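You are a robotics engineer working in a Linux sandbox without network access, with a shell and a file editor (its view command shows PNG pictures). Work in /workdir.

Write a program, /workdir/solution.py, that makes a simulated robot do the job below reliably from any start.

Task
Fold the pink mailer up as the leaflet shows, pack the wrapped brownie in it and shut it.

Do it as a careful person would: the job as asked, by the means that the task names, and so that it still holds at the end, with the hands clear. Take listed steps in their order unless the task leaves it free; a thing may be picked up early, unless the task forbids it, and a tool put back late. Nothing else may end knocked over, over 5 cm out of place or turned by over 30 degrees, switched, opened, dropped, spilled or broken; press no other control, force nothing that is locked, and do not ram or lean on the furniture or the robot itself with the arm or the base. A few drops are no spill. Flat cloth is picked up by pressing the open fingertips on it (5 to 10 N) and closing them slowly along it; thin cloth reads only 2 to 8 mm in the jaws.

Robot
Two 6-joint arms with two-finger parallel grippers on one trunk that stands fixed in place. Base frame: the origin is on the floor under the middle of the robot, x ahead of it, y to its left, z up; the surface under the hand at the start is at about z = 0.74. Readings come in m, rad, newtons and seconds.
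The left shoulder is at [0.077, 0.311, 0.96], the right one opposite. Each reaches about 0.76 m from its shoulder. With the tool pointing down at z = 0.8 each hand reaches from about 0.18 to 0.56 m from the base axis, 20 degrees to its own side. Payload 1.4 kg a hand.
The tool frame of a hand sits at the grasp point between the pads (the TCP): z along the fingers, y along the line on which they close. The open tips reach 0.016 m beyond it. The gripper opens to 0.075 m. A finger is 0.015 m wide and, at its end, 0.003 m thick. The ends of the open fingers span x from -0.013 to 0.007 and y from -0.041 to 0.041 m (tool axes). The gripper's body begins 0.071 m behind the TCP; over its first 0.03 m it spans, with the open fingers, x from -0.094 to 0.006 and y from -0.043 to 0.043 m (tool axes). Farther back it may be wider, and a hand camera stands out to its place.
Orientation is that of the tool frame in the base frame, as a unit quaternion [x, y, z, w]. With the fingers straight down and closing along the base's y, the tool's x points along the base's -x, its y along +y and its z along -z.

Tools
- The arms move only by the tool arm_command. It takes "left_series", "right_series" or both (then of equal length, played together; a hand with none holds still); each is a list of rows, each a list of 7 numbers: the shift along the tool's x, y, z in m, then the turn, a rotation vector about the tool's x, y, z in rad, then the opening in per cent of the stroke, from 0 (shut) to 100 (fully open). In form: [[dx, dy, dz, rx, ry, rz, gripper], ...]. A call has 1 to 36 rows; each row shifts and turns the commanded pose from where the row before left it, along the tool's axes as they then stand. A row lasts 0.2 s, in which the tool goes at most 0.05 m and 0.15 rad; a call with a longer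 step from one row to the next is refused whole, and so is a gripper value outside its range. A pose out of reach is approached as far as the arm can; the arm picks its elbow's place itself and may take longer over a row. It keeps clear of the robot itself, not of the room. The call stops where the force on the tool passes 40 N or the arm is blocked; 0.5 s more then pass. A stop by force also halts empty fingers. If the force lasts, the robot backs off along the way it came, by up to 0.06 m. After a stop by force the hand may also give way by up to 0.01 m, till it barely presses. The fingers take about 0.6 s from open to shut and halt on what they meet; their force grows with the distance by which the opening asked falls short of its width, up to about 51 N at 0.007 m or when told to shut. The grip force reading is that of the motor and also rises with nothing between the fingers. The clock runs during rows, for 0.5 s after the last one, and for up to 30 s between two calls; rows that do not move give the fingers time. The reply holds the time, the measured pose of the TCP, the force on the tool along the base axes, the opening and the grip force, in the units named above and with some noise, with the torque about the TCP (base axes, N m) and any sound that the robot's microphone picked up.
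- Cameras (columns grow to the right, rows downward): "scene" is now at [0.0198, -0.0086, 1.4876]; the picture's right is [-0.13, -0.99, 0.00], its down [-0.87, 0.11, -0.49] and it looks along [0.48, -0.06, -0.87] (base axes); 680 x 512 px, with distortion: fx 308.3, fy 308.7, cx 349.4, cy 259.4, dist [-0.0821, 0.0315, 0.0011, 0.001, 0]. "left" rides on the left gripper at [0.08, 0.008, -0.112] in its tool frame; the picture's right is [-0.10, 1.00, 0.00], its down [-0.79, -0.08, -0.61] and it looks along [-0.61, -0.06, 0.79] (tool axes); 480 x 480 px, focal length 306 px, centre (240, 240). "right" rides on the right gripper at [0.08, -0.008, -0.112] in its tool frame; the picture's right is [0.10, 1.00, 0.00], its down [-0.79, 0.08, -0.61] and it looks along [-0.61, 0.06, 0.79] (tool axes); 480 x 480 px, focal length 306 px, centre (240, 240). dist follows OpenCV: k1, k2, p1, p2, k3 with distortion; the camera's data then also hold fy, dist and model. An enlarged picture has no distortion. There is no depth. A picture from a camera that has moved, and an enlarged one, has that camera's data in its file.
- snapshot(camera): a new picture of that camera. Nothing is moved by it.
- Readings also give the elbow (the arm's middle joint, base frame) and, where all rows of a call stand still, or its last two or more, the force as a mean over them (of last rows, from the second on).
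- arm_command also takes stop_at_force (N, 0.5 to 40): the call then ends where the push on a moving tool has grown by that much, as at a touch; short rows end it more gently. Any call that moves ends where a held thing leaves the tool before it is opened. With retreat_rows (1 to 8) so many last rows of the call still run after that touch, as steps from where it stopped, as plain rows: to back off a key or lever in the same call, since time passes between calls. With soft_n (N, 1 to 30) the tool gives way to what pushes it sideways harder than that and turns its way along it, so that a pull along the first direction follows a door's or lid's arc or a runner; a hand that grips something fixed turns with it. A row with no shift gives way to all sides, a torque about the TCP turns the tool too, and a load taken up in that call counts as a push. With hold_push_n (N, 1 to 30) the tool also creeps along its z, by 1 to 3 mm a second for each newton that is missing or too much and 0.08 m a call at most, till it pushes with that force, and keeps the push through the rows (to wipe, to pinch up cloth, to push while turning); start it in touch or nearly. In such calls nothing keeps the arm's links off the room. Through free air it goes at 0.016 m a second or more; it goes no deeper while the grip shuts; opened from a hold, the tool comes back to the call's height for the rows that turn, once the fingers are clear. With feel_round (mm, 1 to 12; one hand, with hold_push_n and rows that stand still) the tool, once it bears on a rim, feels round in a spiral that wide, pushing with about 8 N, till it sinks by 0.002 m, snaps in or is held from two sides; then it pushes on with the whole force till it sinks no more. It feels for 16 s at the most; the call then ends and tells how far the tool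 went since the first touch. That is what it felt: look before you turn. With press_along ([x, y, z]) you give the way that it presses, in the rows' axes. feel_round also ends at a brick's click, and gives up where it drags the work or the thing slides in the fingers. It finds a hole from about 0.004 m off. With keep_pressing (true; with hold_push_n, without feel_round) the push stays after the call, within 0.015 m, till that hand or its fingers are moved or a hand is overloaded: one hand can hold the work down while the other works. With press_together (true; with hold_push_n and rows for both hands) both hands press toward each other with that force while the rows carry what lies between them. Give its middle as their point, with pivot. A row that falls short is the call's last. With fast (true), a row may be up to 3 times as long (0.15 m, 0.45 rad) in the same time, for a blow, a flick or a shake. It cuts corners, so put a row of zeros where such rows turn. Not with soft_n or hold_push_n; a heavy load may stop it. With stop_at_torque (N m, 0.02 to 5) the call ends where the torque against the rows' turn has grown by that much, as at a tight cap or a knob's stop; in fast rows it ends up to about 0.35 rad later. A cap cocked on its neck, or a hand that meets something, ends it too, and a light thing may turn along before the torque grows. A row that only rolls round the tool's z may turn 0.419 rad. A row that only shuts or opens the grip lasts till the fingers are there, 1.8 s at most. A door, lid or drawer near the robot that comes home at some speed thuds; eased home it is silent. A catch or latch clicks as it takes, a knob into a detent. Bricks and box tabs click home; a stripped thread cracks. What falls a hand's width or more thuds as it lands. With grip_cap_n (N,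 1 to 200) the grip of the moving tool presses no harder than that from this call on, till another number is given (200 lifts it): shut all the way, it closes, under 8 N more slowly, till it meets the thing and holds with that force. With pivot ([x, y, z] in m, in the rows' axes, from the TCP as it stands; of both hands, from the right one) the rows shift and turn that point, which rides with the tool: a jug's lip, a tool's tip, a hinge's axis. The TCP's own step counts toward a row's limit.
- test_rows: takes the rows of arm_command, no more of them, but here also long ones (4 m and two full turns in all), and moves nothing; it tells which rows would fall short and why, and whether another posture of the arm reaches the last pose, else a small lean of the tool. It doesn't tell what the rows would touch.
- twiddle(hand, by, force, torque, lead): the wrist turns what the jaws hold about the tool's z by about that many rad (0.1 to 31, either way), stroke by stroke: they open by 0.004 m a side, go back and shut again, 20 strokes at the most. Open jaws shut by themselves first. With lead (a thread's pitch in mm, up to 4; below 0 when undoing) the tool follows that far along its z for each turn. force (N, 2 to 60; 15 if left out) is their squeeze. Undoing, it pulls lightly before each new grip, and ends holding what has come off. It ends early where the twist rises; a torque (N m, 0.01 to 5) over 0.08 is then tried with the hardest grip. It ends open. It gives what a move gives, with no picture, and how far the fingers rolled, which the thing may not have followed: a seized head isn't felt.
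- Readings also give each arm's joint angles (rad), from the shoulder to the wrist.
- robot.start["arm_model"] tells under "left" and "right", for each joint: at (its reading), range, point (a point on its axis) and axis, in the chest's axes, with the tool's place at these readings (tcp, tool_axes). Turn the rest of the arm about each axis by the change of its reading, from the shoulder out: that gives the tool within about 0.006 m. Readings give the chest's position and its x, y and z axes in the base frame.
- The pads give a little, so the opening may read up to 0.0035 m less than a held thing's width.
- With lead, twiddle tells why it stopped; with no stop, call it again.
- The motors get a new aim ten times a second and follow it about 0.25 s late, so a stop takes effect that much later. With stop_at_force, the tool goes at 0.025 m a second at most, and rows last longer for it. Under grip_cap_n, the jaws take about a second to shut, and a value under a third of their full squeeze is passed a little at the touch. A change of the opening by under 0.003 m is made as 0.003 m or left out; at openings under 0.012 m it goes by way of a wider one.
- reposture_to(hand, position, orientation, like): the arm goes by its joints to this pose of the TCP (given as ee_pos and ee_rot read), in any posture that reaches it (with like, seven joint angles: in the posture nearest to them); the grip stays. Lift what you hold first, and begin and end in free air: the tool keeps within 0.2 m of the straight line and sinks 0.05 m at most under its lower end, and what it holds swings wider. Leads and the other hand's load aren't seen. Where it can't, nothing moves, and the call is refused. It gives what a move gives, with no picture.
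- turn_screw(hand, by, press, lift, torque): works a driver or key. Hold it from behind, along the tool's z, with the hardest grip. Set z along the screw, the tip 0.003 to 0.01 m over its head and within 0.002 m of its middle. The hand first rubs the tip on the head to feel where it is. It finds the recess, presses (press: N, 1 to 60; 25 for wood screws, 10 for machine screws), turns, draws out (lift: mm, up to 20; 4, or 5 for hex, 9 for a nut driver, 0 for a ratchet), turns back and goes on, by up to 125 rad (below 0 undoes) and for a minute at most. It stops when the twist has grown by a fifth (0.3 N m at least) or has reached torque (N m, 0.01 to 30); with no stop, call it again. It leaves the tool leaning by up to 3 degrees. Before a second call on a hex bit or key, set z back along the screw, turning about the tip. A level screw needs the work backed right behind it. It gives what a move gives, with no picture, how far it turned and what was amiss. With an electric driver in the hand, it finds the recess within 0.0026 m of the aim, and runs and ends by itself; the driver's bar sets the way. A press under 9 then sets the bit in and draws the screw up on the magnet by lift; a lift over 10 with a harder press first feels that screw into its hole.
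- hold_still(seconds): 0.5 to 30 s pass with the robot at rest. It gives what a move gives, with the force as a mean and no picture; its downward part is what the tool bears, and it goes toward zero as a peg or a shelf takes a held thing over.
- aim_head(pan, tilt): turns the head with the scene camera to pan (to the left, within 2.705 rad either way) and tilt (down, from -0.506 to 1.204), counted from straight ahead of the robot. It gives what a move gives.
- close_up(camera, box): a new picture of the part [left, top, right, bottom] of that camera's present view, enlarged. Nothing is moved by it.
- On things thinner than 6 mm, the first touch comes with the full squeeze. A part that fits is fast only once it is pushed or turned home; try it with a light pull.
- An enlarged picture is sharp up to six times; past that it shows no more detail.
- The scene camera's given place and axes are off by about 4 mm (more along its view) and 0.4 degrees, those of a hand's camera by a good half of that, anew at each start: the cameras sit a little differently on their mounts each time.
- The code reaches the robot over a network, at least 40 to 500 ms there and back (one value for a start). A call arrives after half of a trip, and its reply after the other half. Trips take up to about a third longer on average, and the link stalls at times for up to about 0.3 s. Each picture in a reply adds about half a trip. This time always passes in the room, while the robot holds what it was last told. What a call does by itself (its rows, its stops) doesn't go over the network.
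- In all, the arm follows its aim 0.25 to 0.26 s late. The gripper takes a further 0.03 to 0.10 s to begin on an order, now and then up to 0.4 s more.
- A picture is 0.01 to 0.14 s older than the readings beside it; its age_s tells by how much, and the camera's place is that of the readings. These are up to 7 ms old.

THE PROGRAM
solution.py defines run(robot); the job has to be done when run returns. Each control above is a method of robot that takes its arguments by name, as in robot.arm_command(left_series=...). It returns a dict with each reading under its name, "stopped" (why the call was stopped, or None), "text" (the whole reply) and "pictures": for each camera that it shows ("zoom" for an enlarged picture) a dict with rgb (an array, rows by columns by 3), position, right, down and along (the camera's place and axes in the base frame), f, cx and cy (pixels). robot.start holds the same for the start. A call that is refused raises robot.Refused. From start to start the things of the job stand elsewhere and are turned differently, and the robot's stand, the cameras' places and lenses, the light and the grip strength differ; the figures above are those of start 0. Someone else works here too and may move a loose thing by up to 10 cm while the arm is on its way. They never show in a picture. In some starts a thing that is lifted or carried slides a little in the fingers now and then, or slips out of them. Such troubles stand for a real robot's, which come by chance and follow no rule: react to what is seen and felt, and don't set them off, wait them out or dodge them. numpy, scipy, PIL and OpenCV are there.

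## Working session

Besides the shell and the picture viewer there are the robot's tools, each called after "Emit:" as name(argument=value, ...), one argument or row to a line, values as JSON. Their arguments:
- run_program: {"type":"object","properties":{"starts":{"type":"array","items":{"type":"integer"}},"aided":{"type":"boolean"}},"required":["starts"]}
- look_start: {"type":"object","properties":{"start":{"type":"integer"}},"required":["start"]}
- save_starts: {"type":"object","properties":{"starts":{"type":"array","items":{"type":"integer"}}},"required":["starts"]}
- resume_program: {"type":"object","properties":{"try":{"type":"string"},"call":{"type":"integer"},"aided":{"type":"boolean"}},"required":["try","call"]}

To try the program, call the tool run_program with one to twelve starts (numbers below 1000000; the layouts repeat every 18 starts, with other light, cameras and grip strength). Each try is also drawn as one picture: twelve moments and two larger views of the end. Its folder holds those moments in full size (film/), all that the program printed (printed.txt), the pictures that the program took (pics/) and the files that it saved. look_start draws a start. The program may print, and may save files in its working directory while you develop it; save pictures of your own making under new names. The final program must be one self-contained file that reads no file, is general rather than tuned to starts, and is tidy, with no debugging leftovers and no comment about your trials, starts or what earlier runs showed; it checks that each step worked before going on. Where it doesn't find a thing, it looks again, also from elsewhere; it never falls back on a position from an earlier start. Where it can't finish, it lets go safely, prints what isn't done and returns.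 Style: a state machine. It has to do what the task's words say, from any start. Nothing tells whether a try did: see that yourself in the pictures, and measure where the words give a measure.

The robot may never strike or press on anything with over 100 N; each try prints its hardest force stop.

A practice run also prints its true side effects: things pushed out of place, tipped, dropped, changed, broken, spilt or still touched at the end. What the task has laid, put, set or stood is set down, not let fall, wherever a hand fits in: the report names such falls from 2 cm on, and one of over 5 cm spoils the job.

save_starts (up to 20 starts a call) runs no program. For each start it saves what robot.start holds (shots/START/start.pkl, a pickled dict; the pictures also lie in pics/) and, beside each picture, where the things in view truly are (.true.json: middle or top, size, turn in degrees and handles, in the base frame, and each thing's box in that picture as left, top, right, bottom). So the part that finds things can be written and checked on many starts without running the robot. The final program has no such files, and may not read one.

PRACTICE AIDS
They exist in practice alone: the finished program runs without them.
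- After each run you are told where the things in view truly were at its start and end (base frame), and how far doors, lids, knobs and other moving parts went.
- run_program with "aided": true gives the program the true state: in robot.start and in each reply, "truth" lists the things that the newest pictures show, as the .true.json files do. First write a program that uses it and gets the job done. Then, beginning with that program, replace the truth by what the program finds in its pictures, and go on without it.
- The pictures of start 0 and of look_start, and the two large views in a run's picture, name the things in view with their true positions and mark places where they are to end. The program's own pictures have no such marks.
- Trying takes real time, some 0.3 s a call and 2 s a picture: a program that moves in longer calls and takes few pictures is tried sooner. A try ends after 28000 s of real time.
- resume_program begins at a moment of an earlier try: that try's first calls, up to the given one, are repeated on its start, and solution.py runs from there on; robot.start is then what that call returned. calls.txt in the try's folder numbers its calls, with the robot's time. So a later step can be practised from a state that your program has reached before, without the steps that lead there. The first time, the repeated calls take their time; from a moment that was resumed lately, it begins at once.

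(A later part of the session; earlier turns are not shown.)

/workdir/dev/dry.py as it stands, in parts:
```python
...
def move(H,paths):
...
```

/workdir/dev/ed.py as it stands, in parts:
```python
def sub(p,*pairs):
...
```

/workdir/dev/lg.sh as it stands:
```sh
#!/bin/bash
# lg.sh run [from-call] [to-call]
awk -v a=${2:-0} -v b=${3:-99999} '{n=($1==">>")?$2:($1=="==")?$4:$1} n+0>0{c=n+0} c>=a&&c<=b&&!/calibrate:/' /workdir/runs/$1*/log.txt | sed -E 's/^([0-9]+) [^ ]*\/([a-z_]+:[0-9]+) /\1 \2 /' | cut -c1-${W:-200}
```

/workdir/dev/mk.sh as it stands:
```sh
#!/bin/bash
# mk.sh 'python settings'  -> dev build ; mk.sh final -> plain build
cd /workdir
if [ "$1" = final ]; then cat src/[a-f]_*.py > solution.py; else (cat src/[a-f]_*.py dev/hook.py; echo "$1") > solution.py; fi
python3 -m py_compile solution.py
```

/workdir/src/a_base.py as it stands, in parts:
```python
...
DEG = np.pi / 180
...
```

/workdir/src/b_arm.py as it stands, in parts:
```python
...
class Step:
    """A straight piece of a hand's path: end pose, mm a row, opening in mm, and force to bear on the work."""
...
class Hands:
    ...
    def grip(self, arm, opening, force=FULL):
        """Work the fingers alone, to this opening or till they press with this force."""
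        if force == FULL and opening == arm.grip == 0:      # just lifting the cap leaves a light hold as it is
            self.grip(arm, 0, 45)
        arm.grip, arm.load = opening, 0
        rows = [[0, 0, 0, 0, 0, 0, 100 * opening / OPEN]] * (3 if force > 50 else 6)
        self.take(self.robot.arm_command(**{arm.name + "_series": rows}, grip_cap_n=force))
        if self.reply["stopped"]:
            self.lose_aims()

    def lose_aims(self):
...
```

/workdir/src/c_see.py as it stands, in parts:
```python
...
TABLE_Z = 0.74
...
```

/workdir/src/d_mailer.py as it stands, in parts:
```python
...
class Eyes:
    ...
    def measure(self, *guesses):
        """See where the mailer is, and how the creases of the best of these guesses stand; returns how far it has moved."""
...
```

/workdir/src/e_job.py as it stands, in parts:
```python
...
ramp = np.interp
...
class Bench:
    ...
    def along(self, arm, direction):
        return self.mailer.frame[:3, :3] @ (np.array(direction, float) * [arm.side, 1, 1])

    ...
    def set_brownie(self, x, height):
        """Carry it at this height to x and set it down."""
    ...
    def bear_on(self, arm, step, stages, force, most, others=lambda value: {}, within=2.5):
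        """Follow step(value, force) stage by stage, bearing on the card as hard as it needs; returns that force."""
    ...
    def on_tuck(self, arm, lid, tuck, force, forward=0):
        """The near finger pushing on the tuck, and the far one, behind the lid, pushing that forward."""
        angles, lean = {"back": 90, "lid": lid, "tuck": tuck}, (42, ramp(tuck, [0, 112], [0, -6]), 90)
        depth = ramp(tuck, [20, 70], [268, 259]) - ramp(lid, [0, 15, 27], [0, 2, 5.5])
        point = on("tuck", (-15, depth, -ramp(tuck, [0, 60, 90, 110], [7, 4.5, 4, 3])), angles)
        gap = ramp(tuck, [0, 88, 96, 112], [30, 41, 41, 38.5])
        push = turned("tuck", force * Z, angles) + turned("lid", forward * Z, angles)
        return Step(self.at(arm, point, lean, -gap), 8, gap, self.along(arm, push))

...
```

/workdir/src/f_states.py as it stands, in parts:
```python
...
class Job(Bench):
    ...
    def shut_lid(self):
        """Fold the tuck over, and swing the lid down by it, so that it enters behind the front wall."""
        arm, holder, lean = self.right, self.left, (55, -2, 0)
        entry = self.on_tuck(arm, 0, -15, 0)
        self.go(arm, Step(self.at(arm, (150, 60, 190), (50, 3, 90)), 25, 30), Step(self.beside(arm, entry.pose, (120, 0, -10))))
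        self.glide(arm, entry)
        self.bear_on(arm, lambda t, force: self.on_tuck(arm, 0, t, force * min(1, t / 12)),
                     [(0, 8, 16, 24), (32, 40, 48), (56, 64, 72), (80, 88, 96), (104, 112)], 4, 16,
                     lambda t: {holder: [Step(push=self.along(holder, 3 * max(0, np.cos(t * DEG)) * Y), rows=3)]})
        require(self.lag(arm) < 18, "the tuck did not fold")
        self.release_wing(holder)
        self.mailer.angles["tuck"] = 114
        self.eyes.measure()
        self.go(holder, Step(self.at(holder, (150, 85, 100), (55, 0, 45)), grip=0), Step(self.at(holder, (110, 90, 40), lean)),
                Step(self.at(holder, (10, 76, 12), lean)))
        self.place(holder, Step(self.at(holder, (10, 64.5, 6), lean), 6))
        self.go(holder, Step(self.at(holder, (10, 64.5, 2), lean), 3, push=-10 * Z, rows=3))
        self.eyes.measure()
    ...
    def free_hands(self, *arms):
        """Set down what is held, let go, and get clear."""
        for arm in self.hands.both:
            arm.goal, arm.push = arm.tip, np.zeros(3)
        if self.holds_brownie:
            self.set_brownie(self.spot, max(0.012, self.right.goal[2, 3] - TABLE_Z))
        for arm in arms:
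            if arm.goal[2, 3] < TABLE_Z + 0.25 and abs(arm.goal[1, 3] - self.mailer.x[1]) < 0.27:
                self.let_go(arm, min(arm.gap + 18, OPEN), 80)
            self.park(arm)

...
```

```bash
cd /workdir && cat dev/ed.py && cp -r src old/src_ctx11 && python3 - <<'E'
exec(open('dev/ed.py').read())
sub('e','''        gap = ramp(tuck, [0, 88, 96, 112], [30, 41, 41, 38.5])
''','''        gap = ramp(tuck, [0, 72, 96, 112], [30, 50, 50, 38.5])
''')
sub('f','''        arm, holder, lean = self.right, self.left, (55, -2, 0)
        entry = self.on_tuck(arm, 0, -15, 0)
''','''        arm, holder, lean = self.right, self.left, (55, -2, 0)

        def fold_tuck(stages, force):
            return self.bear_on(arm, lambda t, force: self.on_tuck(arm, 0, t, force * min(1, t / 12)), stages, force, 14,
                                lambda t: {holder: [Step(push=self.along(holder, 3 * max(0, np.cos(t * DEG)) * Y), rows=3)]})

        entry = self.on_tuck(arm, 0, -15, 0)
''','''        self.bear_on(arm, lambda t, force: self.on_tuck(arm, 0, t, force * min(1, t / 12)),
                     [(0, 8, 16, 24), (32, 40, 48), (56, 64, 72), (80, 88, 96), (104, 112)], 4, 16,
                     lambda t: {holder: [Step(push=self.along(holder, 3 * max(0, np.cos(t * DEG)) * Y), rows=3)]})
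''','''        force = fold_tuck([(0, 8, 16, 24), (32, 40, 48)], 4)
        self.eyes.measure({"tuck": 48})               # the box gives way to the push
        fold_tuck([(56, 64, 72), (80, 88, 96), (104, 112)], force)
''','''            arm.goal, arm.push = arm.tip, np.zeros(3)
        if self.holds_brownie:
            self.set_brownie(self.spot, max(0.012, self.right.goal[2, 3] - TABLE_Z))
        for arm in arms:
''','''            arm.goal, arm.push = arm.tip, np.zeros(3)
        self.hands.move({arm: [Step(rows=2)] for arm in self.hands.both})
        if self.holds_brownie:
            self.set_brownie(self.spot, max(0.012, self.right.goal[2, 3] - TABLE_Z))
        for arm in sorted(arms, key=lambda arm: arm.grip == 0 and arm.gap > 1.2):      # a hand that holds the box goes last
''')
E
dev/mk.sh 'MAXSET=2'
```

```text
def sub(p,*pairs):
    import glob
    p=glob.glob('/workdir/src/%s_*.py'%p)[0] if len(p)==1 else p
    s=open(p).read()
    for a,b in zip(pairs[::2],pairs[1::2]):
        assert s.count(a)==1,(a,s.count(a))
        s=s.replace(a,b)
    open(p,'w').write(s)
```

Emit:
resume_program(
  try="097_start27",
  call=341,
  aided=true,
)

```text
start 27: the program ran to its end; ended at 1033 s after 48 calls; force stops 0; side effects: none; picture: runs/098_start27/film.png
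truly, at the start (base frame, m): pink mailer middle [0.4, 0.116, 0.741], turned -62.0 degrees; wrapped brownie middle [0.362, -0.11, 0.754], turned -123.0 degrees; pink mailer inside top [0.404, 0.118, 0.743], turned -62.0 degrees; pink mailer left outer wall middle [0.345, 0.22, 0.741], turned to -0.0 degrees (shut 90.0, open 0.0); pink mailer left wall top middle [0.33, 0.249, 0.741], turned to 0.0 degrees (shut 90.0, open 0.0); pink mailer left front ear middle [0.274, 0.174, 0.741], turned to -0.0 degrees (shut 90.0, open 0.0); pink mailer right front ear middle [0.377, -0.02, 0.741], turned to -0.0 degrees (shut 90.0, open 0.0); pink mailer left inner wall middle [0.315, 0.277, 0.741], turned to 0.0 degrees (shut 90.0, open 0.0); pink mailer left back ear middle [0.423, 0.253, 0.741], turned to 0.0 degrees (shut 90.0, open 0.0); pink mailer front wall middle [0.325, 0.077, 0.741], turned to 0.0 degrees (shut 90.0, open 0.0); pink mailer back wall middle [0.476, 0.156, 0.741], turned to -0.0 degrees (shut 90.0, open 0.0); pink mailer right wall top middle [0.47, -0.016, 0.741], turned to 0.0 degrees (shut 90.0, open 0.0); pink mailer right outer wall middle [0.455, 0.012, 0.741], turned to -0.0 degrees (shut 90.0, open 0.0); pink mailer right inner wall middle [0.484, -0.045, 0.741], turned to 0.0 degrees (shut 90.0, open 0.0); pink mailer left lid wing middle [0.505, 0.283, 0.741], turned to 0.0 degrees (shut 90.0, open 0.0); pink mailer lid middle [0.55, 0.195, 0.741], turned to -0.0 degrees (shut 90.0, open 0.0)
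truly, at the end (base frame, m): pink mailer middle [0.401, -0.006, 0.741], turned -89.0 degrees; wrapped brownie middle [0.416, -0.005, 0.757], turned -93.0 degrees; pink mailer inside top [0.405, -0.006, 0.743], turned -89.0 degrees; pink mailer right wall top middle [0.403, -0.092, 0.8], turned to 83.7 degrees (shut 90.0, open 0.0); pink mailer left wall top middle [0.4, 0.079, 0.8], turned to 84.6 degrees (shut 90.0, open 0.0); pink mailer right front ear middle [0.371, -0.092, 0.769], turned to 89.5 degrees (shut 90.0, open 0.0); pink mailer left front ear middle [0.368, 0.078, 0.769], turned to 89.5 degrees (shut 90.0, open 0.0); pink mailer right outer wall middle [0.403, -0.095, 0.771], turned to 89.6 degrees (shut 90.0, open 0.0); pink mailer left outer wall middle [0.4, 0.082, 0.771], turned to 89.5 degrees (shut 90.0, open 0.0); pink mailer right inner wall middle [0.403, -0.088, 0.772], turned to 95.6 degrees (shut 90.0, open 0.0); pink mailer left inner wall middle [0.4, 0.075, 0.772], turned to 94.6 degrees (shut 90.0, open 0.0); pink mailer right lid wing middle [0.403, -0.079, 0.776], turned to 103.2 degrees (shut 90.0, open 0.0); pink mailer left lid wing middle [0.401, 0.066, 0.776], turned to 103.3 degrees (shut 90.0, open 0.0); pink mailer right back ear middle [0.434, -0.091, 0.769], turned to 89.5 degrees (shut 90.0, open 0.0); pink mailer left back ear middle [0.431, 0.079, 0.769], turned to 89.5 degrees (shut 90.0, open 0.0); pink mailer front wall middle [0.345, -0.007, 0.77], turned to 89.3 degrees (shut 90.0, open 0.0)
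truly, parts that move: pink mailer left outer wall turns from 90 (shut) to 0 (open) degrees: -0 at the start, -0.2 to 90.5 on the way, 89.5 at the end; pink mailer left wall top turns from 90 (shut) to 0 (open) degrees: 0 at the start, 0 to 99.3 on the way, 84.6 at the end; pink mailer left front ear turns from 90 (shut) to 0 (open) degrees: -0 at the start, -0 to 172 on the way, 89.5 at the end; pink mailer right front ear turns from 90 (shut) to 0 (open) degrees: -0 at the start, -0 to 172 on the way, 89.5 at the end; pink mailer left inner wall turns from 90 (shut) to 0 (open) degrees: 0 at the start, -0.1 to 100.6 on the way, 94.6 at the end; pink mailer left back ear turns from 90 (shut) to 0 (open) degrees: 0 at the start, -44.7 to 164.4 on the way, 89.5 at the end; pink mailer front wall turns from 90 (shut) to 0 (open) degrees: 0 at the start, 0 to 90.2 on the way, 89.3 at the end; pink mailer back wall turns from 90 (shut) to 0 (open) degrees: -0 at the start, -0.1 to 153.4 on the way, 90.9 at the end
The brownie is packed and the mailer is shut.
shut_lid@341 check_shu@382 389
```

```bash
cd /workdir && W=185 dev/lg.sh 098_start27 | head -50; dev/mk.sh 'MAXSET=3'
```

```text
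restored /workdir/state/shut_lid_341_908.8_278446410000.pkl 0.0028
== shut_lid call 341 t 909.2
342 shut_lid:1688 R(101,95,200) m(-4,3,1) g30 box(381,-5,742,-90,0) brownie(397,-4,757,-93,0) front=90 back=90 RFE=90? RBE=90 RW=104 RO=90? RT=84 RI=96? LFE=90 LBE=90 LW=172 LO=90 LT=85
343 shut_lid:1689 R(-15,90,208) m(0,-1,-1) g30 
344 bear_on:1285 R(-13,72,211) m(2,8,-0) g36 F4.0/20 L(-48,63,114) m(1,5,1) g6:53 F2.7/6 box(393,-4,742,-89,0) brownie(408,-3,757,-92,0) tuck=16
345 bear_on:1294 R(-13,71,210) m(2,7,-1) g36 F4.8/19 
346 bear_on:1294 R(-13,70,210) m(3,6,-1) g36 F5.6/13 
347 bear_on:1294 R(-13,67,209) m(2,3,-2) g36 F6.4/14 tuck=18
348 bear_on:1285 R(-15,43,192) m(0,-10,-7) g43 F6.6/13 L(-48,61,114) m(1,4,1) g6:54 F2.0/6 lid=2 tuck=62
349 SEE shut_lid:1691/measure:830 [396.   -2.  -89.3] err[ 4.   2.  -0.3] met0.67 wr0.04 tuck63/62 LI101/95
350 bear_on:1285 R(-15,30,170) m(1,-20,-14) g50 F5.3/6 L(-47,51,114) m(1,4,1) g6:53 F0.9/7 box(391,-4,742,-89,0) tuck=88
351 bear_on:1285 R(-16,32,166) m(0,-13,-2) g50 F2.5/7 L(-47,50,114) m(1,3,1) g6:54 tuck=94
352 bear_on:1285 R(-20,39,162) m(-4,-2,4) g38 F2.3/6 L(-47,50,114) m(0,3,1) g6:53 brownie(406,-3,757,-92,0) tuck=106
353 bear_on:1294 R(-20,40,162) m(-4,-1,4) g38 F3.1/7 
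354 bear_on:1294 R(-20,41,159) m(-4,-0,1) g38 F3.9/7 tuck=110
   >> 355 ["left hand out of reach, approached as far as the arm can: row 1 (row 1: the arm can't take that pose from this posture; short by 0.0 m and 0.07 rad)"]
355 release_wing:1335 L(-46,50,114) m(1,3,1) g12 LW=163
356 release_wing:1336 L(-147,25,131) m(3,-0,1) g66 box(394,-4,741,-90,0) brownie(409,-3,757,-93,0) LW=104
357 SEE shut_lid:1696/measure:830 [398.6  -2.1 -89.8] err[4.6 1.9 0.2] met0.69 wr0.04 LI101/95
358 shut_lid:1697 L(-11,79,12) m(-1,3,-0) g0 tuck=114
359 shut_lid:1699 L(-12,72,8) m(-2,7,2) g0 
360 shut_lid:1699 L(-12,71,7) m(-2,7,1) g0 
361 shut_lid:1699 L(-11,71,7) m(-1,7,1) g0 
362 shut_lid:1699 L(-11,71,7) m(-1,7,1) g0 
363 shut_lid:1700 L(-13,68,-3) m(-3,3,-5) g0 F10.0/17 
364 SEE shut_lid:1701/measure:830 [398.6  -2.  -89.8] err[4.6 2.  0.2] met0.66 wr0.04 LI101/95
365 bear_on:1285 R(-17,21,146) m(-0,2,-0) g39 F4.5/12 lid=10 tuck=116
366 bear_on:1285 R(-16,14,143) m(-0,10,7) g39:3 F4.5/12 lid=13
367 bear_on:1294 R(-16,12,141) m(0,8,6) g39:4 F5.0/12 
368 bear_on:1294 R(-16,10,140) m(0,6,5) g39:4 F5.4/12 lid=16
369 bear_on:1294 R(-16,9,139) m(0,5,4) g39:3 F5.9/11 
370 bear_on:1294 R(-16,9,139) m(0,5,4) g39:3 F6.0/9 
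371 shut_lid:1703 R(-16,5,138) m(-0,1,3) g34:6 F6.0/5 lid=22
372 shut_lid:1710 R(-16,6,138) m(0,1,0) g34:5 F4.3/6 
373 bear_on:1285 R(-15,-19,111) m(2,5,2) g33:4 F4.3/6 box(400,-4,741,-90,0) brownie(415,-3,757,-93,0) lid=46
374 bear_on:1294 R(-15,-19,110) m(2,5,2) g33:4 F4.6/7 
375 bear_on:1294 R(-15,-20,110) m(2,4,1) g33:4 F5.1/8 
376 bear_on:1285 R(-11,-34,86) m(6,-3,-7) g33:4 F5.2/6 box(399,-6,741,-89,0) lid=65 tuck=108
377 bear_on:1285 R(-10,-37,75) m(6,-2,-7) g33:3 F4.8/6 brownie(414,-5,757,-93,0) lid=73
378 shut_lid:1714 R(-18,-46,81) m(-1,2,0) g61 F2.2/8 box(401,-6,741,-89,0) brownie(416,-5,757,-93,0) tuck=102
379 shut_lid:1715 R(-18,-46,81) m(-1,2,0) g61 F2.2/7 
380 shut_lid:1716 R(-10,-51,56) m(6,-0,-7) g61 F12.0/15 lid=91 tuck=88
381 leave:969 R(9,-48,137) m(-4,3,5) g61 
382 leave:969 L(-100,103,47) m(-1,9,5) g0 
== check_shut call 382 t 998.5
383 park:986 L(-329,-133,184) m(4,-6,-6) g0 R(325,-124,190) m(-3,5,0) g61 
384 SEE 3/measure_lid:1009/measure:830 [404.2  -5.8 -89.3] err[ 3.2  0.2 -0.3] met0.70 wr0.04 lid70/92 tuck50/88 LI101/95
385 SEE 3/measure_lid:1009/measure:830 [403.6  -5.6 -89.2] err[ 2.6  0.4 -0.2] met0.74 wr0.03 lid51/92 tuck60/88 LI101/95
386 SEE 3/measure_lid:1009/measure:830 [403.4  -4.4 -89.2] err[ 2.4  1.6 -0.2] met0.81 wr0.03 lid90/92 tuck80/88 RBE83/90
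387 measure_lid:1010 R(146,0,214) m(1,0,-1) g75 
```

```bash
cd /workdir && python3 - <<'E'
exec(open('dev/ed.py').read())
sub('b','''grip_cap_n=force))
        if self.reply["stopped"]:
''','''grip_cap_n=force))
        arm.adrift = arm.adrift or "out of reach" in self.reply["text"]
        if self.reply["stopped"]:
''')
E
dev/mk.sh 'MAXSET=3'
```

```text
(no output)
```

Emit:
run_program(
  starts=[30,33,35,19,24],
  aided=true,
)

```text
start 30: the program ran to its end; ended at 884 s after 382 calls; force stops 0; side effects: none; picture: runs/099_start30/film.png
truly, at the start (base frame, m): pink mailer middle [0.334, 0.189, 0.741], turned -89.0 degrees; wrapped brownie middle [0.285, -0.19, 0.754], turned 100.0 degrees; pink mailer inside top [0.338, 0.189, 0.743], turned -89.0 degrees; pink mailer right inner wall middle [0.338, 0.008, 0.741], turned to 0.0 degrees (shut 90.0, open 0.0); pink mailer right wall top middle [0.337, 0.039, 0.741], turned to 0.0 degrees (shut 90.0, open 0.0); pink mailer right front ear middle [0.252, 0.078, 0.741], turned to -0.0 degrees (shut 90.0, open 0.0); pink mailer right outer wall middle [0.336, 0.072, 0.741], turned to -0.0 degrees (shut 90.0, open 0.0); pink mailer left outer wall middle [0.332, 0.307, 0.741], turned to -0.0 degrees (shut 90.0, open 0.0); pink mailer left front ear middle [0.248, 0.298, 0.741], turned to -0.0 degrees (shut 90.0, open 0.0); pink mailer left wall top middle [0.332, 0.339, 0.741], turned to 0.0 degrees (shut 90.0, open 0.0); pink mailer front wall middle [0.249, 0.188, 0.741], turned to 0.0 degrees (shut 90.0, open 0.0); pink mailer right back ear middle [0.42, 0.081, 0.741], turned to 0.0 degrees (shut 90.0, open 0.0); pink mailer left inner wall middle [0.331, 0.371, 0.741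], turned to 0.0 degrees (shut 90.0, open 0.0); pink mailer left back ear middle [0.416, 0.301, 0.741], turned to 0.0 degrees (shut 90.0, open 0.0); pink mailer back wall middle [0.42, 0.191, 0.741], turned to -0.0 degrees (shut 90.0, open 0.0); pink mailer left lid wing middle [0.503, 0.291, 0.741], turned to 0.0 degrees (shut 90.0, open 0.0)
truly, at the end (base frame, m): pink mailer middle [0.407, -0.004, 0.741], turned -86.0 degrees; pink mailer inside top [0.411, -0.003, 0.743], turned -86.0 degrees; pink mailer right wall top middle [0.413, -0.089, 0.8], turned to 86.3 degrees (shut 90.0, open 0.0); pink mailer right front ear middle [0.381, -0.091, 0.769], turned to 89.5 degrees (shut 90.0, open 0.0); pink mailer left wall top middle [0.401, 0.081, 0.8], turned to 88.2 degrees (shut 90.0, open 0.0); pink mailer left front ear middle [0.369, 0.079, 0.769], turned to 89.5 degrees (shut 90.0, open 0.0); pink mailer right outer wall middle [0.413, -0.092, 0.771], turned to 89.5 degrees (shut 90.0, open 0.0); pink mailer left outer wall middle [0.401, 0.085, 0.771], turned to 89.5 degrees (shut 90.0, open 0.0); pink mailer right inner wall middle [0.412, -0.085, 0.771], turned to 92.9 degrees (shut 90.0, open 0.0); pink mailer right lid wing middle [0.412, -0.076, 0.776], turned to 103.2 degrees (shut 90.0, open 0.0); pink mailer left inner wall middle [0.401, 0.078, 0.771], turned to 91.0 degrees (shut 90.0, open 0.0); pink mailer left lid wing middle [0.402, 0.068, 0.776], turned to 103.3 degrees (shut 90.0, open 0.0); pink mailer left back ear middle [0.432, 0.083, 0.769], turned to 89.5 degrees (shut 90.0, open 0.0); pink mailer right back ear middle [0.444, -0.086, 0.769], turned to 89.5 degrees (shut 90.0, open 0.0); pink mailer front wall middle [0.35, -0.008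, 0.77], turned to 89.3 degrees (shut 90.0, open 0.0); pink mailer tuck flap middle [0.353, -0.007, 0.769], turned to 88.0 degrees (shut 90.0, open 0.0)
truly, parts that move: pink mailer right inner wall turns from 90 (shut) to 0 (open) degrees: 0 at the start, 0 to 100 on the way, 92.9 at the end; pink mailer right wall top turns from 90 (shut) to 0 (open) degrees: 0 at the start, 0 to 98.8 on the way, 86.3 at the end; pink mailer right front ear turns from 90 (shut) to 0 (open) degrees: -0 at the start, -0 to 172 on the way, 89.5 at the end; pink mailer right outer wall turns from 90 (shut) to 0 (open) degrees: -0 at the start, -0.1 to 90.5 on the way, 89.5 at the end; pink mailer left outer wall turns from 90 (shut) to 0 (open) degrees: -0 at the start, -0.2 to 90.5 on the way, 89.5 at the end; pink mailer left front ear turns from 90 (shut) to 0 (open) degrees: -0 at the start, -0 to 172 on the way, 89.5 at the end; pink mailer left wall top turns from 90 (shut) to 0 (open) degrees: 0 at the start, 0 to 99.4 on the way, 88.2 at the end; pink mailer front wall turns from 90 (shut) to 0 (open) degrees: 0 at the start, 0 to 89.8 on the way, 89.3 at the end
The brownie is packed and the mailer is shut.
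find_thin@0 clear_bro@8 clear_bro@22 square_up@43 lift_wing@94 lift_lid@108 raise_bac@121 bend_fron@134 raise_fro@172 fold_left@183 fold_righ@204 set_back@216 fold_righ@228 flatten_w@250 fold_left@257 pack@292 fold_wing@316 shut_lid@338 check_shu@375 382

start 33: the program ran to its end; ended at 915 s after 385 calls; force stops 0; side effects: none; picture: runs/099_start33/film.png
truly, at the start (base frame, m): pink mailer middle [0.415, 0.213, 0.741], turned -74.0 degrees; wrapped brownie middle [0.461, -0.103, 0.754], turned -77.0 degrees; pink mailer inside top [0.419, 0.214, 0.743], turned -74.0 degrees; pink mailer left front ear middle [0.303, 0.295, 0.741], turned to -0.0 degrees (shut 90.0, open 0.0); pink mailer left outer wall middle [0.382, 0.326, 0.741], turned to -0.0 degrees (shut 90.0, open 0.0); pink mailer left wall top middle [0.372, 0.357, 0.741], turned to 0.0 degrees (shut 90.0, open 0.0); pink mailer front wall middle [0.333, 0.189, 0.741], turned to 0.0 degrees (shut 90.0, open 0.0); pink mailer left inner wall middle [0.363, 0.387, 0.741], turned to 0.0 degrees (shut 90.0, open 0.0); pink mailer left back ear middle [0.464, 0.342, 0.741], turned to 0.0 degrees (shut 90.0, open 0.0); pink mailer back wall middle [0.497, 0.237, 0.741], turned to -0.0 degrees (shut 90.0, open 0.0); pink mailer right front ear middle [0.365, 0.084, 0.741], turned to -0.0 degrees (shut 90.0, open 0.0); pink mailer right outer wall middle [0.448, 0.1, 0.741], turned to -0.0 degrees (shut 90.0, open 0.0); pink mailer left lid wing middle [0.55, 0.355, 0.741], turned to 0.0 degrees (shut 90.0, open 0.0); pink mailer lid middle [0.577, 0.261, 0.741], turned to -0.0 degrees (shut 90.0, open 0.0); pink mailer right wall top middle [0.457, 0.069, 0.741], turned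 to 0.0 degrees (shut 90.0, open 0.0); pink mailer right back ear middle [0.526, 0.131, 0.741], turned to 0.0 degrees (shut 90.0, open 0.0)
truly, at the end (base frame, m): pink mailer middle [0.387, -0.014, 0.741], turned -90.0 degrees; wrapped brownie middle [0.401, -0.016, 0.757], turned -94.0 degrees; pink mailer inside top [0.391, -0.014, 0.743], turned -90.0 degrees; pink mailer right wall top middle [0.388, -0.099, 0.8], turned to 88.6 degrees (shut 90.0, open 0.0); pink mailer right front ear middle [0.356, -0.099, 0.769], turned to 89.5 degrees (shut 90.0, open 0.0); pink mailer left wall top middle [0.387, 0.072, 0.8], turned to 86.7 degrees (shut 90.0, open 0.0); pink mailer right outer wall middle [0.388, -0.102, 0.771], turned to 89.5 degrees (shut 90.0, open 0.0); pink mailer left front ear middle [0.355, 0.071, 0.769], turned to 89.5 degrees (shut 90.0, open 0.0); pink mailer right inner wall middle [0.388, -0.095, 0.771], turned to 90.7 degrees (shut 90.0, open 0.0); pink mailer right lid wing middle [0.388, -0.086, 0.776], turned to 103.1 degrees (shut 90.0, open 0.0); pink mailer left outer wall middle [0.387, 0.075, 0.771], turned to 89.5 degrees (shut 90.0, open 0.0); pink mailer left inner wall middle [0.387, 0.068, 0.771], turned to 92.6 degrees (shut 90.0, open 0.0); pink mailer right back ear middle [0.419, -0.099, 0.769], turned to 89.5 degrees (shut 90.0, open 0.0); pink mailer left lid wing middle [0.388, 0.059, 0.776], turned to 103.2 degrees (shut 90.0, open 0.0); pink mailer left back ear middle [0.418, 0.072, 0.769], turned to 89.5 degrees (shut 90.0, open 0.0); pink mailer front wall middle [0.331, -0.014, 0.77], turned to 89.3 degrees (shut 90.0, open 0.0)
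truly, parts that move: pink mailer left front ear turns from 90 (shut) to 0 (open) degrees: -0 at the start, -0 to 172 on the way, 89.5 at the end; pink mailer left outer wall turns from 90 (shut) to 0 (open) degrees: -0 at the start, -0.1 to 90.5 on the way, 89.5 at the end; pink mailer left wall top turns from 90 (shut) to 0 (open) degrees: 0 at the start, 0 to 99.3 on the way, 86.7 at the end; pink mailer front wall turns from 90 (shut) to 0 (open) degrees: 0 at the start, 0 to 89.7 on the way, 89.3 at the end; pink mailer left inner wall turns from 90 (shut) to 0 (open) degrees: 0 at the start, -0.1 to 108.1 on the way, 92.6 at the end; pink mailer left back ear turns from 90 (shut) to 0 (open) degrees: 0 at the start, -45.7 to 167.4 on the way, 89.5 at the end; pink mailer back wall turns from 90 (shut) to 0 (open) degrees: -0 at the start, -0.1 to 153.7 on the way, 91.1 at the end; pink mailer right front ear turns from 90 (shut) to 0 (open) degrees: -0 at the start, -0 to 172 on the way, 89.5 at the end
The brownie is packed and the mailer is shut.
find_thin@0 clear_bro@8 clear_bro@20 square_up@39 lift_wing@90 lift_lid@104 raise_bac@119 bend_fron@132 raise_fro@170 fold_left@181 fold_righ@202 set_back@214 fold_righ@226 flatten_w@254 fold_left@261 pack@295 fold_wing@319 shut_lid@343 check_shu@378 385

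start 35: the program ran to its end; ended at 937 s after 386 calls; force stops 0; side effects: none; picture: runs/099_start35/film.png
truly, at the start (base frame, m): pink mailer middle [0.375, 0.113, 0.741], turned -86.0 degrees; wrapped brownie middle [0.528, -0.116, 0.754], turned 172.0 degrees; pink mailer inside top [0.379, 0.113, 0.743], turned -86.0 degrees; pink mailer front wall middle [0.29, 0.108, 0.741], turned to 0.0 degrees (shut 90.0, open 0.0); pink mailer left front ear middle [0.284, 0.218, 0.741], turned to -0.0 degrees (shut 90.0, open 0.0); pink mailer left outer wall middle [0.367, 0.231, 0.741], turned to -0.0 degrees (shut 90.0, open 0.0); pink mailer left wall top middle [0.366, 0.263, 0.741], turned to 0.0 degrees (shut 90.0, open 0.0); pink mailer right front ear middle [0.297, -0.002, 0.741], turned to -0.0 degrees (shut 90.0, open 0.0); pink mailer back wall middle [0.46, 0.119, 0.741], turned to -0.0 degrees (shut 90.0, open 0.0); pink mailer right outer wall middle [0.382, -0.004, 0.741], turned to -0.0 degrees (shut 90.0, open 0.0); pink mailer left inner wall middle [0.364, 0.295, 0.741], turned to 0.0 degrees (shut 90.0, open 0.0); pink mailer left back ear middle [0.452, 0.228, 0.741], turned to 0.0 degrees (shut 90.0, open 0.0); pink mailer right wall top middle [0.384, -0.036, 0.741], turned to 0.0 degrees (shut 90.0, open 0.0); pink mailer right back ear middle [0.465, 0.009, 0.741], turned to 0.0 degrees (shut 90.0, open 0.0); pink mailer right inner wall middle [0.386, -0.068, 0.741], turned to 0.0 degrees (shut 90.0, open 0.0); pink mailer lid middle [0.544, 0.124, 0.741], turned to -0.0 degrees (shut 90.0, open 0.0)
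truly, at the end (base frame, m): pink mailer middle [0.405, -0.017, 0.741], turned -86.0 degrees; wrapped brownie middle [0.419, -0.015, 0.757], turned 89.0 degrees; pink mailer inside top [0.409, -0.017, 0.743], turned -86.0 degrees; pink mailer right wall top middle [0.412, -0.102, 0.8], turned to 85.5 degrees (shut 90.0, open 0.0); pink mailer right front ear middle [0.38, -0.104, 0.769], turned to 89.5 degrees (shut 90.0, open 0.0); pink mailer right outer wall middle [0.412, -0.105, 0.771], turned to 89.5 degrees (shut 90.0, open 0.0); pink mailer right inner wall middle [0.411, -0.098, 0.772], turned to 93.7 degrees (shut 90.0, open 0.0); pink mailer left wall top middle [0.399, 0.068, 0.8], turned to 82.9 degrees (shut 90.0, open 0.0); pink mailer right lid wing middle [0.411, -0.089, 0.776], turned to 103.2 degrees (shut 90.0, open 0.0); pink mailer left front ear middle [0.367, 0.066, 0.769], turned to 89.5 degrees (shut 90.0, open 0.0); pink mailer left outer wall middle [0.399, 0.071, 0.771], turned to 89.6 degrees (shut 90.0, open 0.0); pink mailer right back ear middle [0.443, -0.1, 0.769], turned to 89.5 degrees (shut 90.0, open 0.0); pink mailer left inner wall middle [0.4, 0.064, 0.772], turned to 96.4 degrees (shut 90.0, open 0.0); pink mailer left lid wing middle [0.401, 0.055, 0.776], turned to 102.6 degrees (shut 90.0, open 0.0); pink mailer left back ear middle [0.43, 0.07, 0.769], turned to 89.5 degrees (shut 90.0, open 0.0); pink mailer front wall middle [0.349, -0.021, 0.77], turned to 89.3 degrees (shut 90.0, open 0.0)
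truly, parts that move: pink mailer front wall turns from 90 (shut) to 0 (open) degrees: 0 at the start, 0 to 89.9 on the way, 89.3 at the end; pink mailer left front ear turns from 90 (shut) to 0 (open) degrees: -0 at the start, -0 to 172 on the way, 89.5 at the end; pink mailer left outer wall turns from 90 (shut) to 0 (open) degrees: -0 at the start, -0.1 to 90.5 on the way, 89.6 at the end; pink mailer left wall top turns from 90 (shut) to 0 (open) degrees: 0 at the start, 0 to 99.4 on the way, 82.9 at the end; pink mailer right front ear turns from 90 (shut) to 0 (open) degrees: -0 at the start, -0 to 172 on the way, 89.5 at the end; pink mailer back wall turns from 90 (shut) to 0 (open) degrees: -0 at the start, -0 to 153.4 on the way, 90.9 at the end; pink mailer right outer wall turns from 90 (shut) to 0 (open) degrees: -0 at the start, -0.1 to 90.5 on the way, 89.5 at the end; pink mailer left inner wall turns from 90 (shut) to 0 (open) degrees: 0 at the start, 0 to 108.9 on the way, 96.4 at the end
The brownie is packed and the mailer is shut.
find_thin@0 clear_bro@8 clear_bro@22 square_up@43 lift_wing@89 lift_lid@103 raise_bac@117 bend_fron@130 raise_fro@166 fold_left@177 fold_righ@198 set_back@210 fold_righ@229 flatten_w@256 fold_left@263 pack@297 fold_wing@321 shut_lid@343 check_shu@379 386

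start 19: the program ran to its end; ended at 939 s after 396 calls; force stops 0; side effects: none; picture: runs/099_start19/film.png
truly, at the start (base frame, m): pink mailer middle [0.492, 0.169, 0.741], turned -133.0 degrees; wrapped brownie middle [0.389, -0.106, 0.754], turned 154.0 degrees; pink mailer inside top [0.494, 0.167, 0.743], turned -133.0 degrees; pink mailer front wall middle [0.43, 0.228, 0.741], turned to 0.0 degrees (shut 90.0, open 0.0); pink mailer right front ear middle [0.355, 0.147, 0.741], turned to -0.0 degrees (shut 90.0, open 0.0); pink mailer right inner wall middle [0.367, 0.037, 0.741], turned to 0.0 degrees (shut 90.0, open 0.0); pink mailer left front ear middle [0.506, 0.307, 0.741], turned to -0.0 degrees (shut 90.0, open 0.0); pink mailer right wall top middle [0.389, 0.06, 0.741], turned to 0.0 degrees (shut 90.0, open 0.0); pink mailer right outer wall middle [0.411, 0.084, 0.741], turned to -0.0 degrees (shut 90.0, open 0.0); pink mailer right back ear middle [0.477, 0.032, 0.741], turned to 0.0 degrees (shut 90.0, open 0.0); pink mailer left outer wall middle [0.572, 0.255, 0.741], turned to -0.0 degrees (shut 90.0, open 0.0); pink mailer left wall top middle [0.594, 0.278, 0.741], turned to 0.0 degrees (shut 90.0, open 0.0); pink mailer back wall middle [0.554, 0.111, 0.741], turned to -0.0 degrees (shut 90.0, open 0.0); pink mailer right lid wing middle [0.548, -0.019, 0.741], turned to 0.0 degrees (shut 90.0, open 0.0); pink mailer left inner wall middle [0.616, 0.301, 0.741], turned to 0.0 degrees (shut 90.0, open 0.0); pink mailer left back ear middle [0.628, 0.191, 0.741], turned to 0.0 degrees (shut 90.0, open 0.0)
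truly, at the end (base frame, m): pink mailer middle [0.406, -0.005, 0.741], turned -87.0 degrees; wrapped brownie middle [0.418, -0.006, 0.757], turned 89.0 degrees; pink mailer inside top [0.41, -0.005, 0.743], turned -87.0 degrees; pink mailer right wall top middle [0.411, -0.09, 0.8], turned to 84.0 degrees (shut 90.0, open 0.0); pink mailer right front ear middle [0.379, -0.092, 0.769], turned to 89.5 degrees (shut 90.0, open 0.0); pink mailer left wall top middle [0.401, 0.08, 0.8], turned to 83.1 degrees (shut 90.0, open 0.0); pink mailer right outer wall middle [0.411, -0.093, 0.771], turned to 89.5 degrees (shut 90.0, open 0.0); pink mailer left front ear middle [0.369, 0.078, 0.769], turned to 89.5 degrees (shut 90.0, open 0.0); pink mailer right inner wall middle [0.411, -0.086, 0.772], turned to 95.2 degrees (shut 90.0, open 0.0); pink mailer left outer wall middle [0.401, 0.083, 0.771], turned to 89.6 degrees (shut 90.0, open 0.0); pink mailer right lid wing middle [0.411, -0.077, 0.776], turned to 103.2 degrees (shut 90.0, open 0.0); pink mailer left inner wall middle [0.401, 0.076, 0.772], turned to 96.1 degrees (shut 90.0, open 0.0); pink mailer left lid wing middle [0.402, 0.067, 0.776], turned to 103.3 degrees (shut 90.0, open 0.0); pink mailer front wall middle [0.349, -0.008, 0.77], turned to 89.3 degrees (shut 90.0, open 0.0); pink mailer tuck flap middle [0.352, -0.008, 0.769], turned to 88.0 degrees (shut 90.0, open 0.0); pink mailer lid middle [0.406, -0.005, 0.797], turned to 91.5 degrees (shut 90.0, open 0.0)
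truly, parts that move: pink mailer front wall turns from 90 (shut) to 0 (open) degrees: 0 at the start, 0 to 89.6 on the way, 89.3 at the end; pink mailer right front ear turns from 90 (shut) to 0 (open) degrees: -0 at the start, -0 to 172 on the way, 89.5 at the end; pink mailer right inner wall turns from 90 (shut) to 0 (open) degrees: 0 at the start, 0 to 109.2 on the way, 95.2 at the end; pink mailer left front ear turns from 90 (shut) to 0 (open) degrees: -0 at the start, -2.2 to 166.5 on the way, 89.5 at the end; pink mailer right wall top turns from 90 (shut) to 0 (open) degrees: 0 at the start, 0 to 99.2 on the way, 84 at the end; pink mailer right outer wall turns from 90 (shut) to 0 (open) degrees: -0 at the start, -0.1 to 90.5 on the way, 89.5 at the end; pink mailer right back ear turns from 90 (shut) to 0 (open) degrees: 0 at the start, -47.7 to 164.1 on the way, 89.5 at the end; pink mailer left outer wall turns from 90 (shut) to 0 (open) degrees: -0 at the start, -0.1 to 90.5 on the way, 89.6 at the end
The brownie is packed and the mailer is shut.
find_thin@0 clear_bro@8 clear_bro@20 square_up@39 lift_wing@91 lift_lid@114 raise_bac@128 bend_fron@141 raise_fro@174 fold_left@186 fold_righ@208 set_back@221 fold_righ@233 flatten_w@260 fold_left@272 pack@306 fold_wing@330 shut_lid@352 check_shu@389 396

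start 24: the program ran to its end; ended at 977 s after 384 calls; force stops 0; side effects: none; picture: runs/099_start24/film.png
truly, at the start (base frame, m): pink mailer middle [0.421, 0.089, 0.741], turned -58.0 degrees; wrapped brownie middle [0.394, -0.152, 0.754], turned 127.0 degrees; pink mailer inside top [0.425, 0.091, 0.743], turned -58.0 degrees; pink mailer left wall top middle [0.342, 0.217, 0.741], turned to 0.0 degrees (shut 90.0, open 0.0); pink mailer left outer wall middle [0.359, 0.189, 0.741], turned to -0.0 degrees (shut 90.0, open 0.0); pink mailer left inner wall middle [0.325, 0.244, 0.741], turned to 0.0 degrees (shut 90.0, open 0.0); pink mailer left front ear middle [0.292, 0.138, 0.741], turned to -0.0 degrees (shut 90.0, open 0.0); pink mailer left back ear middle [0.435, 0.227, 0.741], turned to 0.0 degrees (shut 90.0, open 0.0); pink mailer right front ear middle [0.407, -0.048, 0.741], turned to -0.0 degrees (shut 90.0, open 0.0); pink mailer front wall middle [0.349, 0.044, 0.741], turned to 0.0 degrees (shut 90.0, open 0.0); pink mailer back wall middle [0.494, 0.134, 0.741], turned to -0.0 degrees (shut 90.0, open 0.0); pink mailer left lid wing middle [0.514, 0.263, 0.741], turned to 0.0 degrees (shut 90.0, open 0.0); pink mailer right outer wall middle [0.483, -0.011, 0.741], turned to -0.0 degrees (shut 90.0, open 0.0); pink mailer right wall top middle [0.5, -0.038, 0.741], turned to 0.0 degrees (shut 90.0, open 0.0); pink mailer lid middle [0.565, 0.179, 0.741], turned to -0.0 degrees (shut 90.0, open 0.0); pink mailer right inner wall middle [0.517, -0.065, 0.741], turned to 0.0 degrees (shut 90.0, open 0.0)
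truly, at the end (base frame, m): pink mailer middle [0.394, -0.009, 0.741], turned -86.0 degrees; wrapped brownie middle [0.408, -0.008, 0.757], turned 90.0 degrees; pink mailer inside top [0.398, -0.009, 0.743], turned -86.0 degrees; pink mailer right wall top middle [0.4, -0.094, 0.8], turned to 85.8 degrees (shut 90.0, open 0.0); pink mailer right front ear middle [0.368, -0.096, 0.769], turned to 89.5 degrees (shut 90.0, open 0.0); pink mailer left wall top middle [0.388, 0.076, 0.799], turned to 91.8 degrees (shut 90.0, open 0.0); pink mailer right outer wall middle [0.4, -0.097, 0.771], turned to 89.5 degrees (shut 90.0, open 0.0); pink mailer right inner wall middle [0.399, -0.09, 0.772], turned to 93.5 degrees (shut 90.0, open 0.0); pink mailer left front ear middle [0.357, 0.074, 0.769], turned to 89.5 degrees (shut 90.0, open 0.0); pink mailer right lid wing middle [0.399, -0.081, 0.776], turned to 103.0 degrees (shut 90.0, open 0.0); pink mailer left outer wall middle [0.388, 0.079, 0.771], turned to 89.5 degrees (shut 90.0, open 0.0); pink mailer left inner wall middle [0.389, 0.072, 0.771], turned to 87.5 degrees (shut 90.0, open 0.0); pink mailer right back ear middle [0.431, -0.092, 0.769], turned to 89.5 degrees (shut 90.0, open 0.0); pink mailer left lid wing middle [0.39, 0.063, 0.776], turned to 103.0 degrees (shut 90.0, open 0.0); pink mailer left back ear middle [0.419, 0.078, 0.769], turned to 89.5 degrees (shut 90.0, open 0.0); pink mailer front wall middle [0.337, -0.013, 0.77], turned to 89.4 degrees (shut 90.0, open 0.0)
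truly, parts that move: pink mailer left wall top turns from 90 (shut) to 0 (open) degrees: 0 at the start, 0 to 99.3 on the way, 91.8 at the end; pink mailer left outer wall turns from 90 (shut) to 0 (open) degrees: -0 at the start, -0.1 to 90.4 on the way, 89.5 at the end; pink mailer left inner wall turns from 90 (shut) to 0 (open) degrees: 0 at the start, -0.1 to 108 on the way, 87.5 at the end; pink mailer left front ear turns from 90 (shut) to 0 (open) degrees: -0 at the start, -2.2 to 171.8 on the way, 89.5 at the end; pink mailer left back ear turns from 90 (shut) to 0 (open) degrees: 0 at the start, -46.4 to 169.2 on the way, 89.5 at the end; pink mailer right front ear turns from 90 (shut) to 0 (open) degrees: -0 at the start, -0 to 172 on the way, 89.5 at the end; pink mailer front wall turns from 90 (shut) to 0 (open) degrees: 0 at the start, 0 to 89.9 on the way, 89.4 at the end; pink mailer back wall turns from 90 (shut) to 0 (open) degrees: -0 at the start, -0 to 153.9 on the way, 90.9 at the end
The brownie is packed and the mailer is shut.
find_thin@0 clear_bro@8 clear_bro@20 square_up@41 lift_wing@92 lift_lid@103 raise_bac@118 bend_fron@131 raise_fro@171 fold_left@183 fold_righ@205 set_back@218 fold_righ@230 flatten_w@257 fold_left@264 pack@298 fold_wing@319 shut_lid@341 check_shu@377 384
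```

```bash
cd /workdir
dev/mk.sh final; python3 -m pyflakes solution.py 2>&1 | head; awk '{n=length($0); if(n>150)a++; else if(n>140)b++; else if(n>130)c++; else if(n>120)d++} END{print a,b,c,d}' solution.py
python3 - <<'E'
import ast,re,collections
s=open('/workdir/solution.py').read();t=ast.parse(s)
words=collections.Counter(re.findall(r'[A-Za-z_]\w*',s))
for n in ast.walk(t):
    if isinstance(n,(ast.FunctionDef,ast.ClassDef)) and words[n.name]<2:print('unused def',n.name)
    if isinstance(n,ast.Name) and isinstance(n.ctx,ast.Store) and words[n.id]<2:print('unused name',n.id)
attrs=collections.Counter((n.attr,type(n.ctx).__name__) for n in ast.walk(t) if isinstance(n,ast.Attribute))
print('write-only attrs',[a for a,c in attrs if c=='Store' and (a,'Load') not in attrs])
for f in ast.walk(t):
    if isinstance(f,ast.FunctionDef):
        st={n.id for n in ast.walk(f) if isinstance(n,ast.Name) and isinstance(n.ctx,ast.Store)}|{a.arg for a in f.args.args}
        ld={n.id for n in ast.walk(f) if isinstance(n,ast.Name) and isinstance(n.ctx,ast.Load)}
        if st-ld-{'_','self'}:print(f.name,st-ld-{'_','self'})
print([f.name for c in t.body for f in ([c] if isinstance(c,ast.FunctionDef) else c.body if isinstance(c,ast.ClassDef) else []) if isinstance(f,ast.FunctionDef) and not ast.get_docstring(f) and len(f.body)>2])
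E
grep -n '.\{136,\}' src/* | cut -c1-200
```

```text
python3.13: No module named pyflakes
1 3 17 46
unused def __getitem__
write-only attrs ['squeeze', 'red', 'blue']
['pose', '__init__', 'weight_torque', '__init__', 'camera_at', 'reaches', 'motor_aim', '__init__', 'take', '__init__', '__init__', '__init__', '__init__', 'picture', 'fit_mailer', '__init__', 'hand_picture', 'drag', 'release_wing', '__init__', 'find_things', 'clear_brownie', 'square_up', 'fold_left_side', 'check_shut', 'give_up']
src/b_arm.py:127:        fit = least_squares(lambda x: gap6(self.tip_at(x, 0), T) * [1, 1, 1, 0.02, 0.02, 0.02], np.clip(q, low, high), bounds=(low, high))
src/c_see.py:85:        mean, square, cross = (cv2.matchTemplate(a, b, cv2.TM_CCORR) for a, b in ((image, weight), (image ** 2, weight), (image, pattern * weight)))
src/e_job.py:345:            return Step(self.at(arm, on("right outer", (126, -5, -1.5), angles), (ramp(outer, [50, 90], [62, 42]), 30, 0), OPEN), 8, OPEN,
src/e_job.py:380:        ways = sorted((place, place @ pose(R=rot(Z * np.pi))), key=lambda T: -T[:2, 0].sum())      # its camera away from the box, if it can
src/e_job.py:388:        score, x = match_brownie(self.hand_picture(arm), self.eyes.brownie, 0.12, 0.002, self.eyes.brownie[2] + np.arange(-24, 25, 4) * DEG)
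src/e_job.py:466:        self.go(arm, Step(self.at(arm, (46, 60, 114), (75, 0, 90), 66), 8, 66), Step(self.at(arm, (100, 62, 122), (68, 0, 90), 66), 12),
src/f_states.py:38:        way = [shape for t in np.linspace(0, 1, 9) for shape in outlines(on_table(self.mailer.x + t * (goal - self.mailer.x)), self.mailer.angles)]
src/f_states.py:141:        self.go(holder, Step(self.at(holder, (175, -45, 80), (45, 0, 90)), 25, 0), Step(self.at(holder, (40, -45, 60), (45, 0, 90)), 25))
src/f_states.py:158:        self.hands.move({arm: [step(angle) for angle in np.linspace(30, 62, 6)[1:]], holder: [Step(push=self.along(holder, (0, -3, -22)), rows=4)]})
src/f_states.py:180:        self.hands.move({arm: [Step(self.beside(arm, entry, (60, 0, 70)), 25, OPEN)], self.left: [Step(push=self.along(self.left, (0, -3, -18)), rows=2)]})
src/f_states.py:410:        if self.failed in ("fold_right_ears", "set_back", "fold_right_side") and self.mailer["right outer"] < 85 and 1.2 < left.gap < 5:
src/f_states.py:461:        undone = ["fold the mailer up"] * (self.mailer["left outer"] < 80) + ["pack the brownie"] * (not self.packed) + ["shut the mailer"]
```

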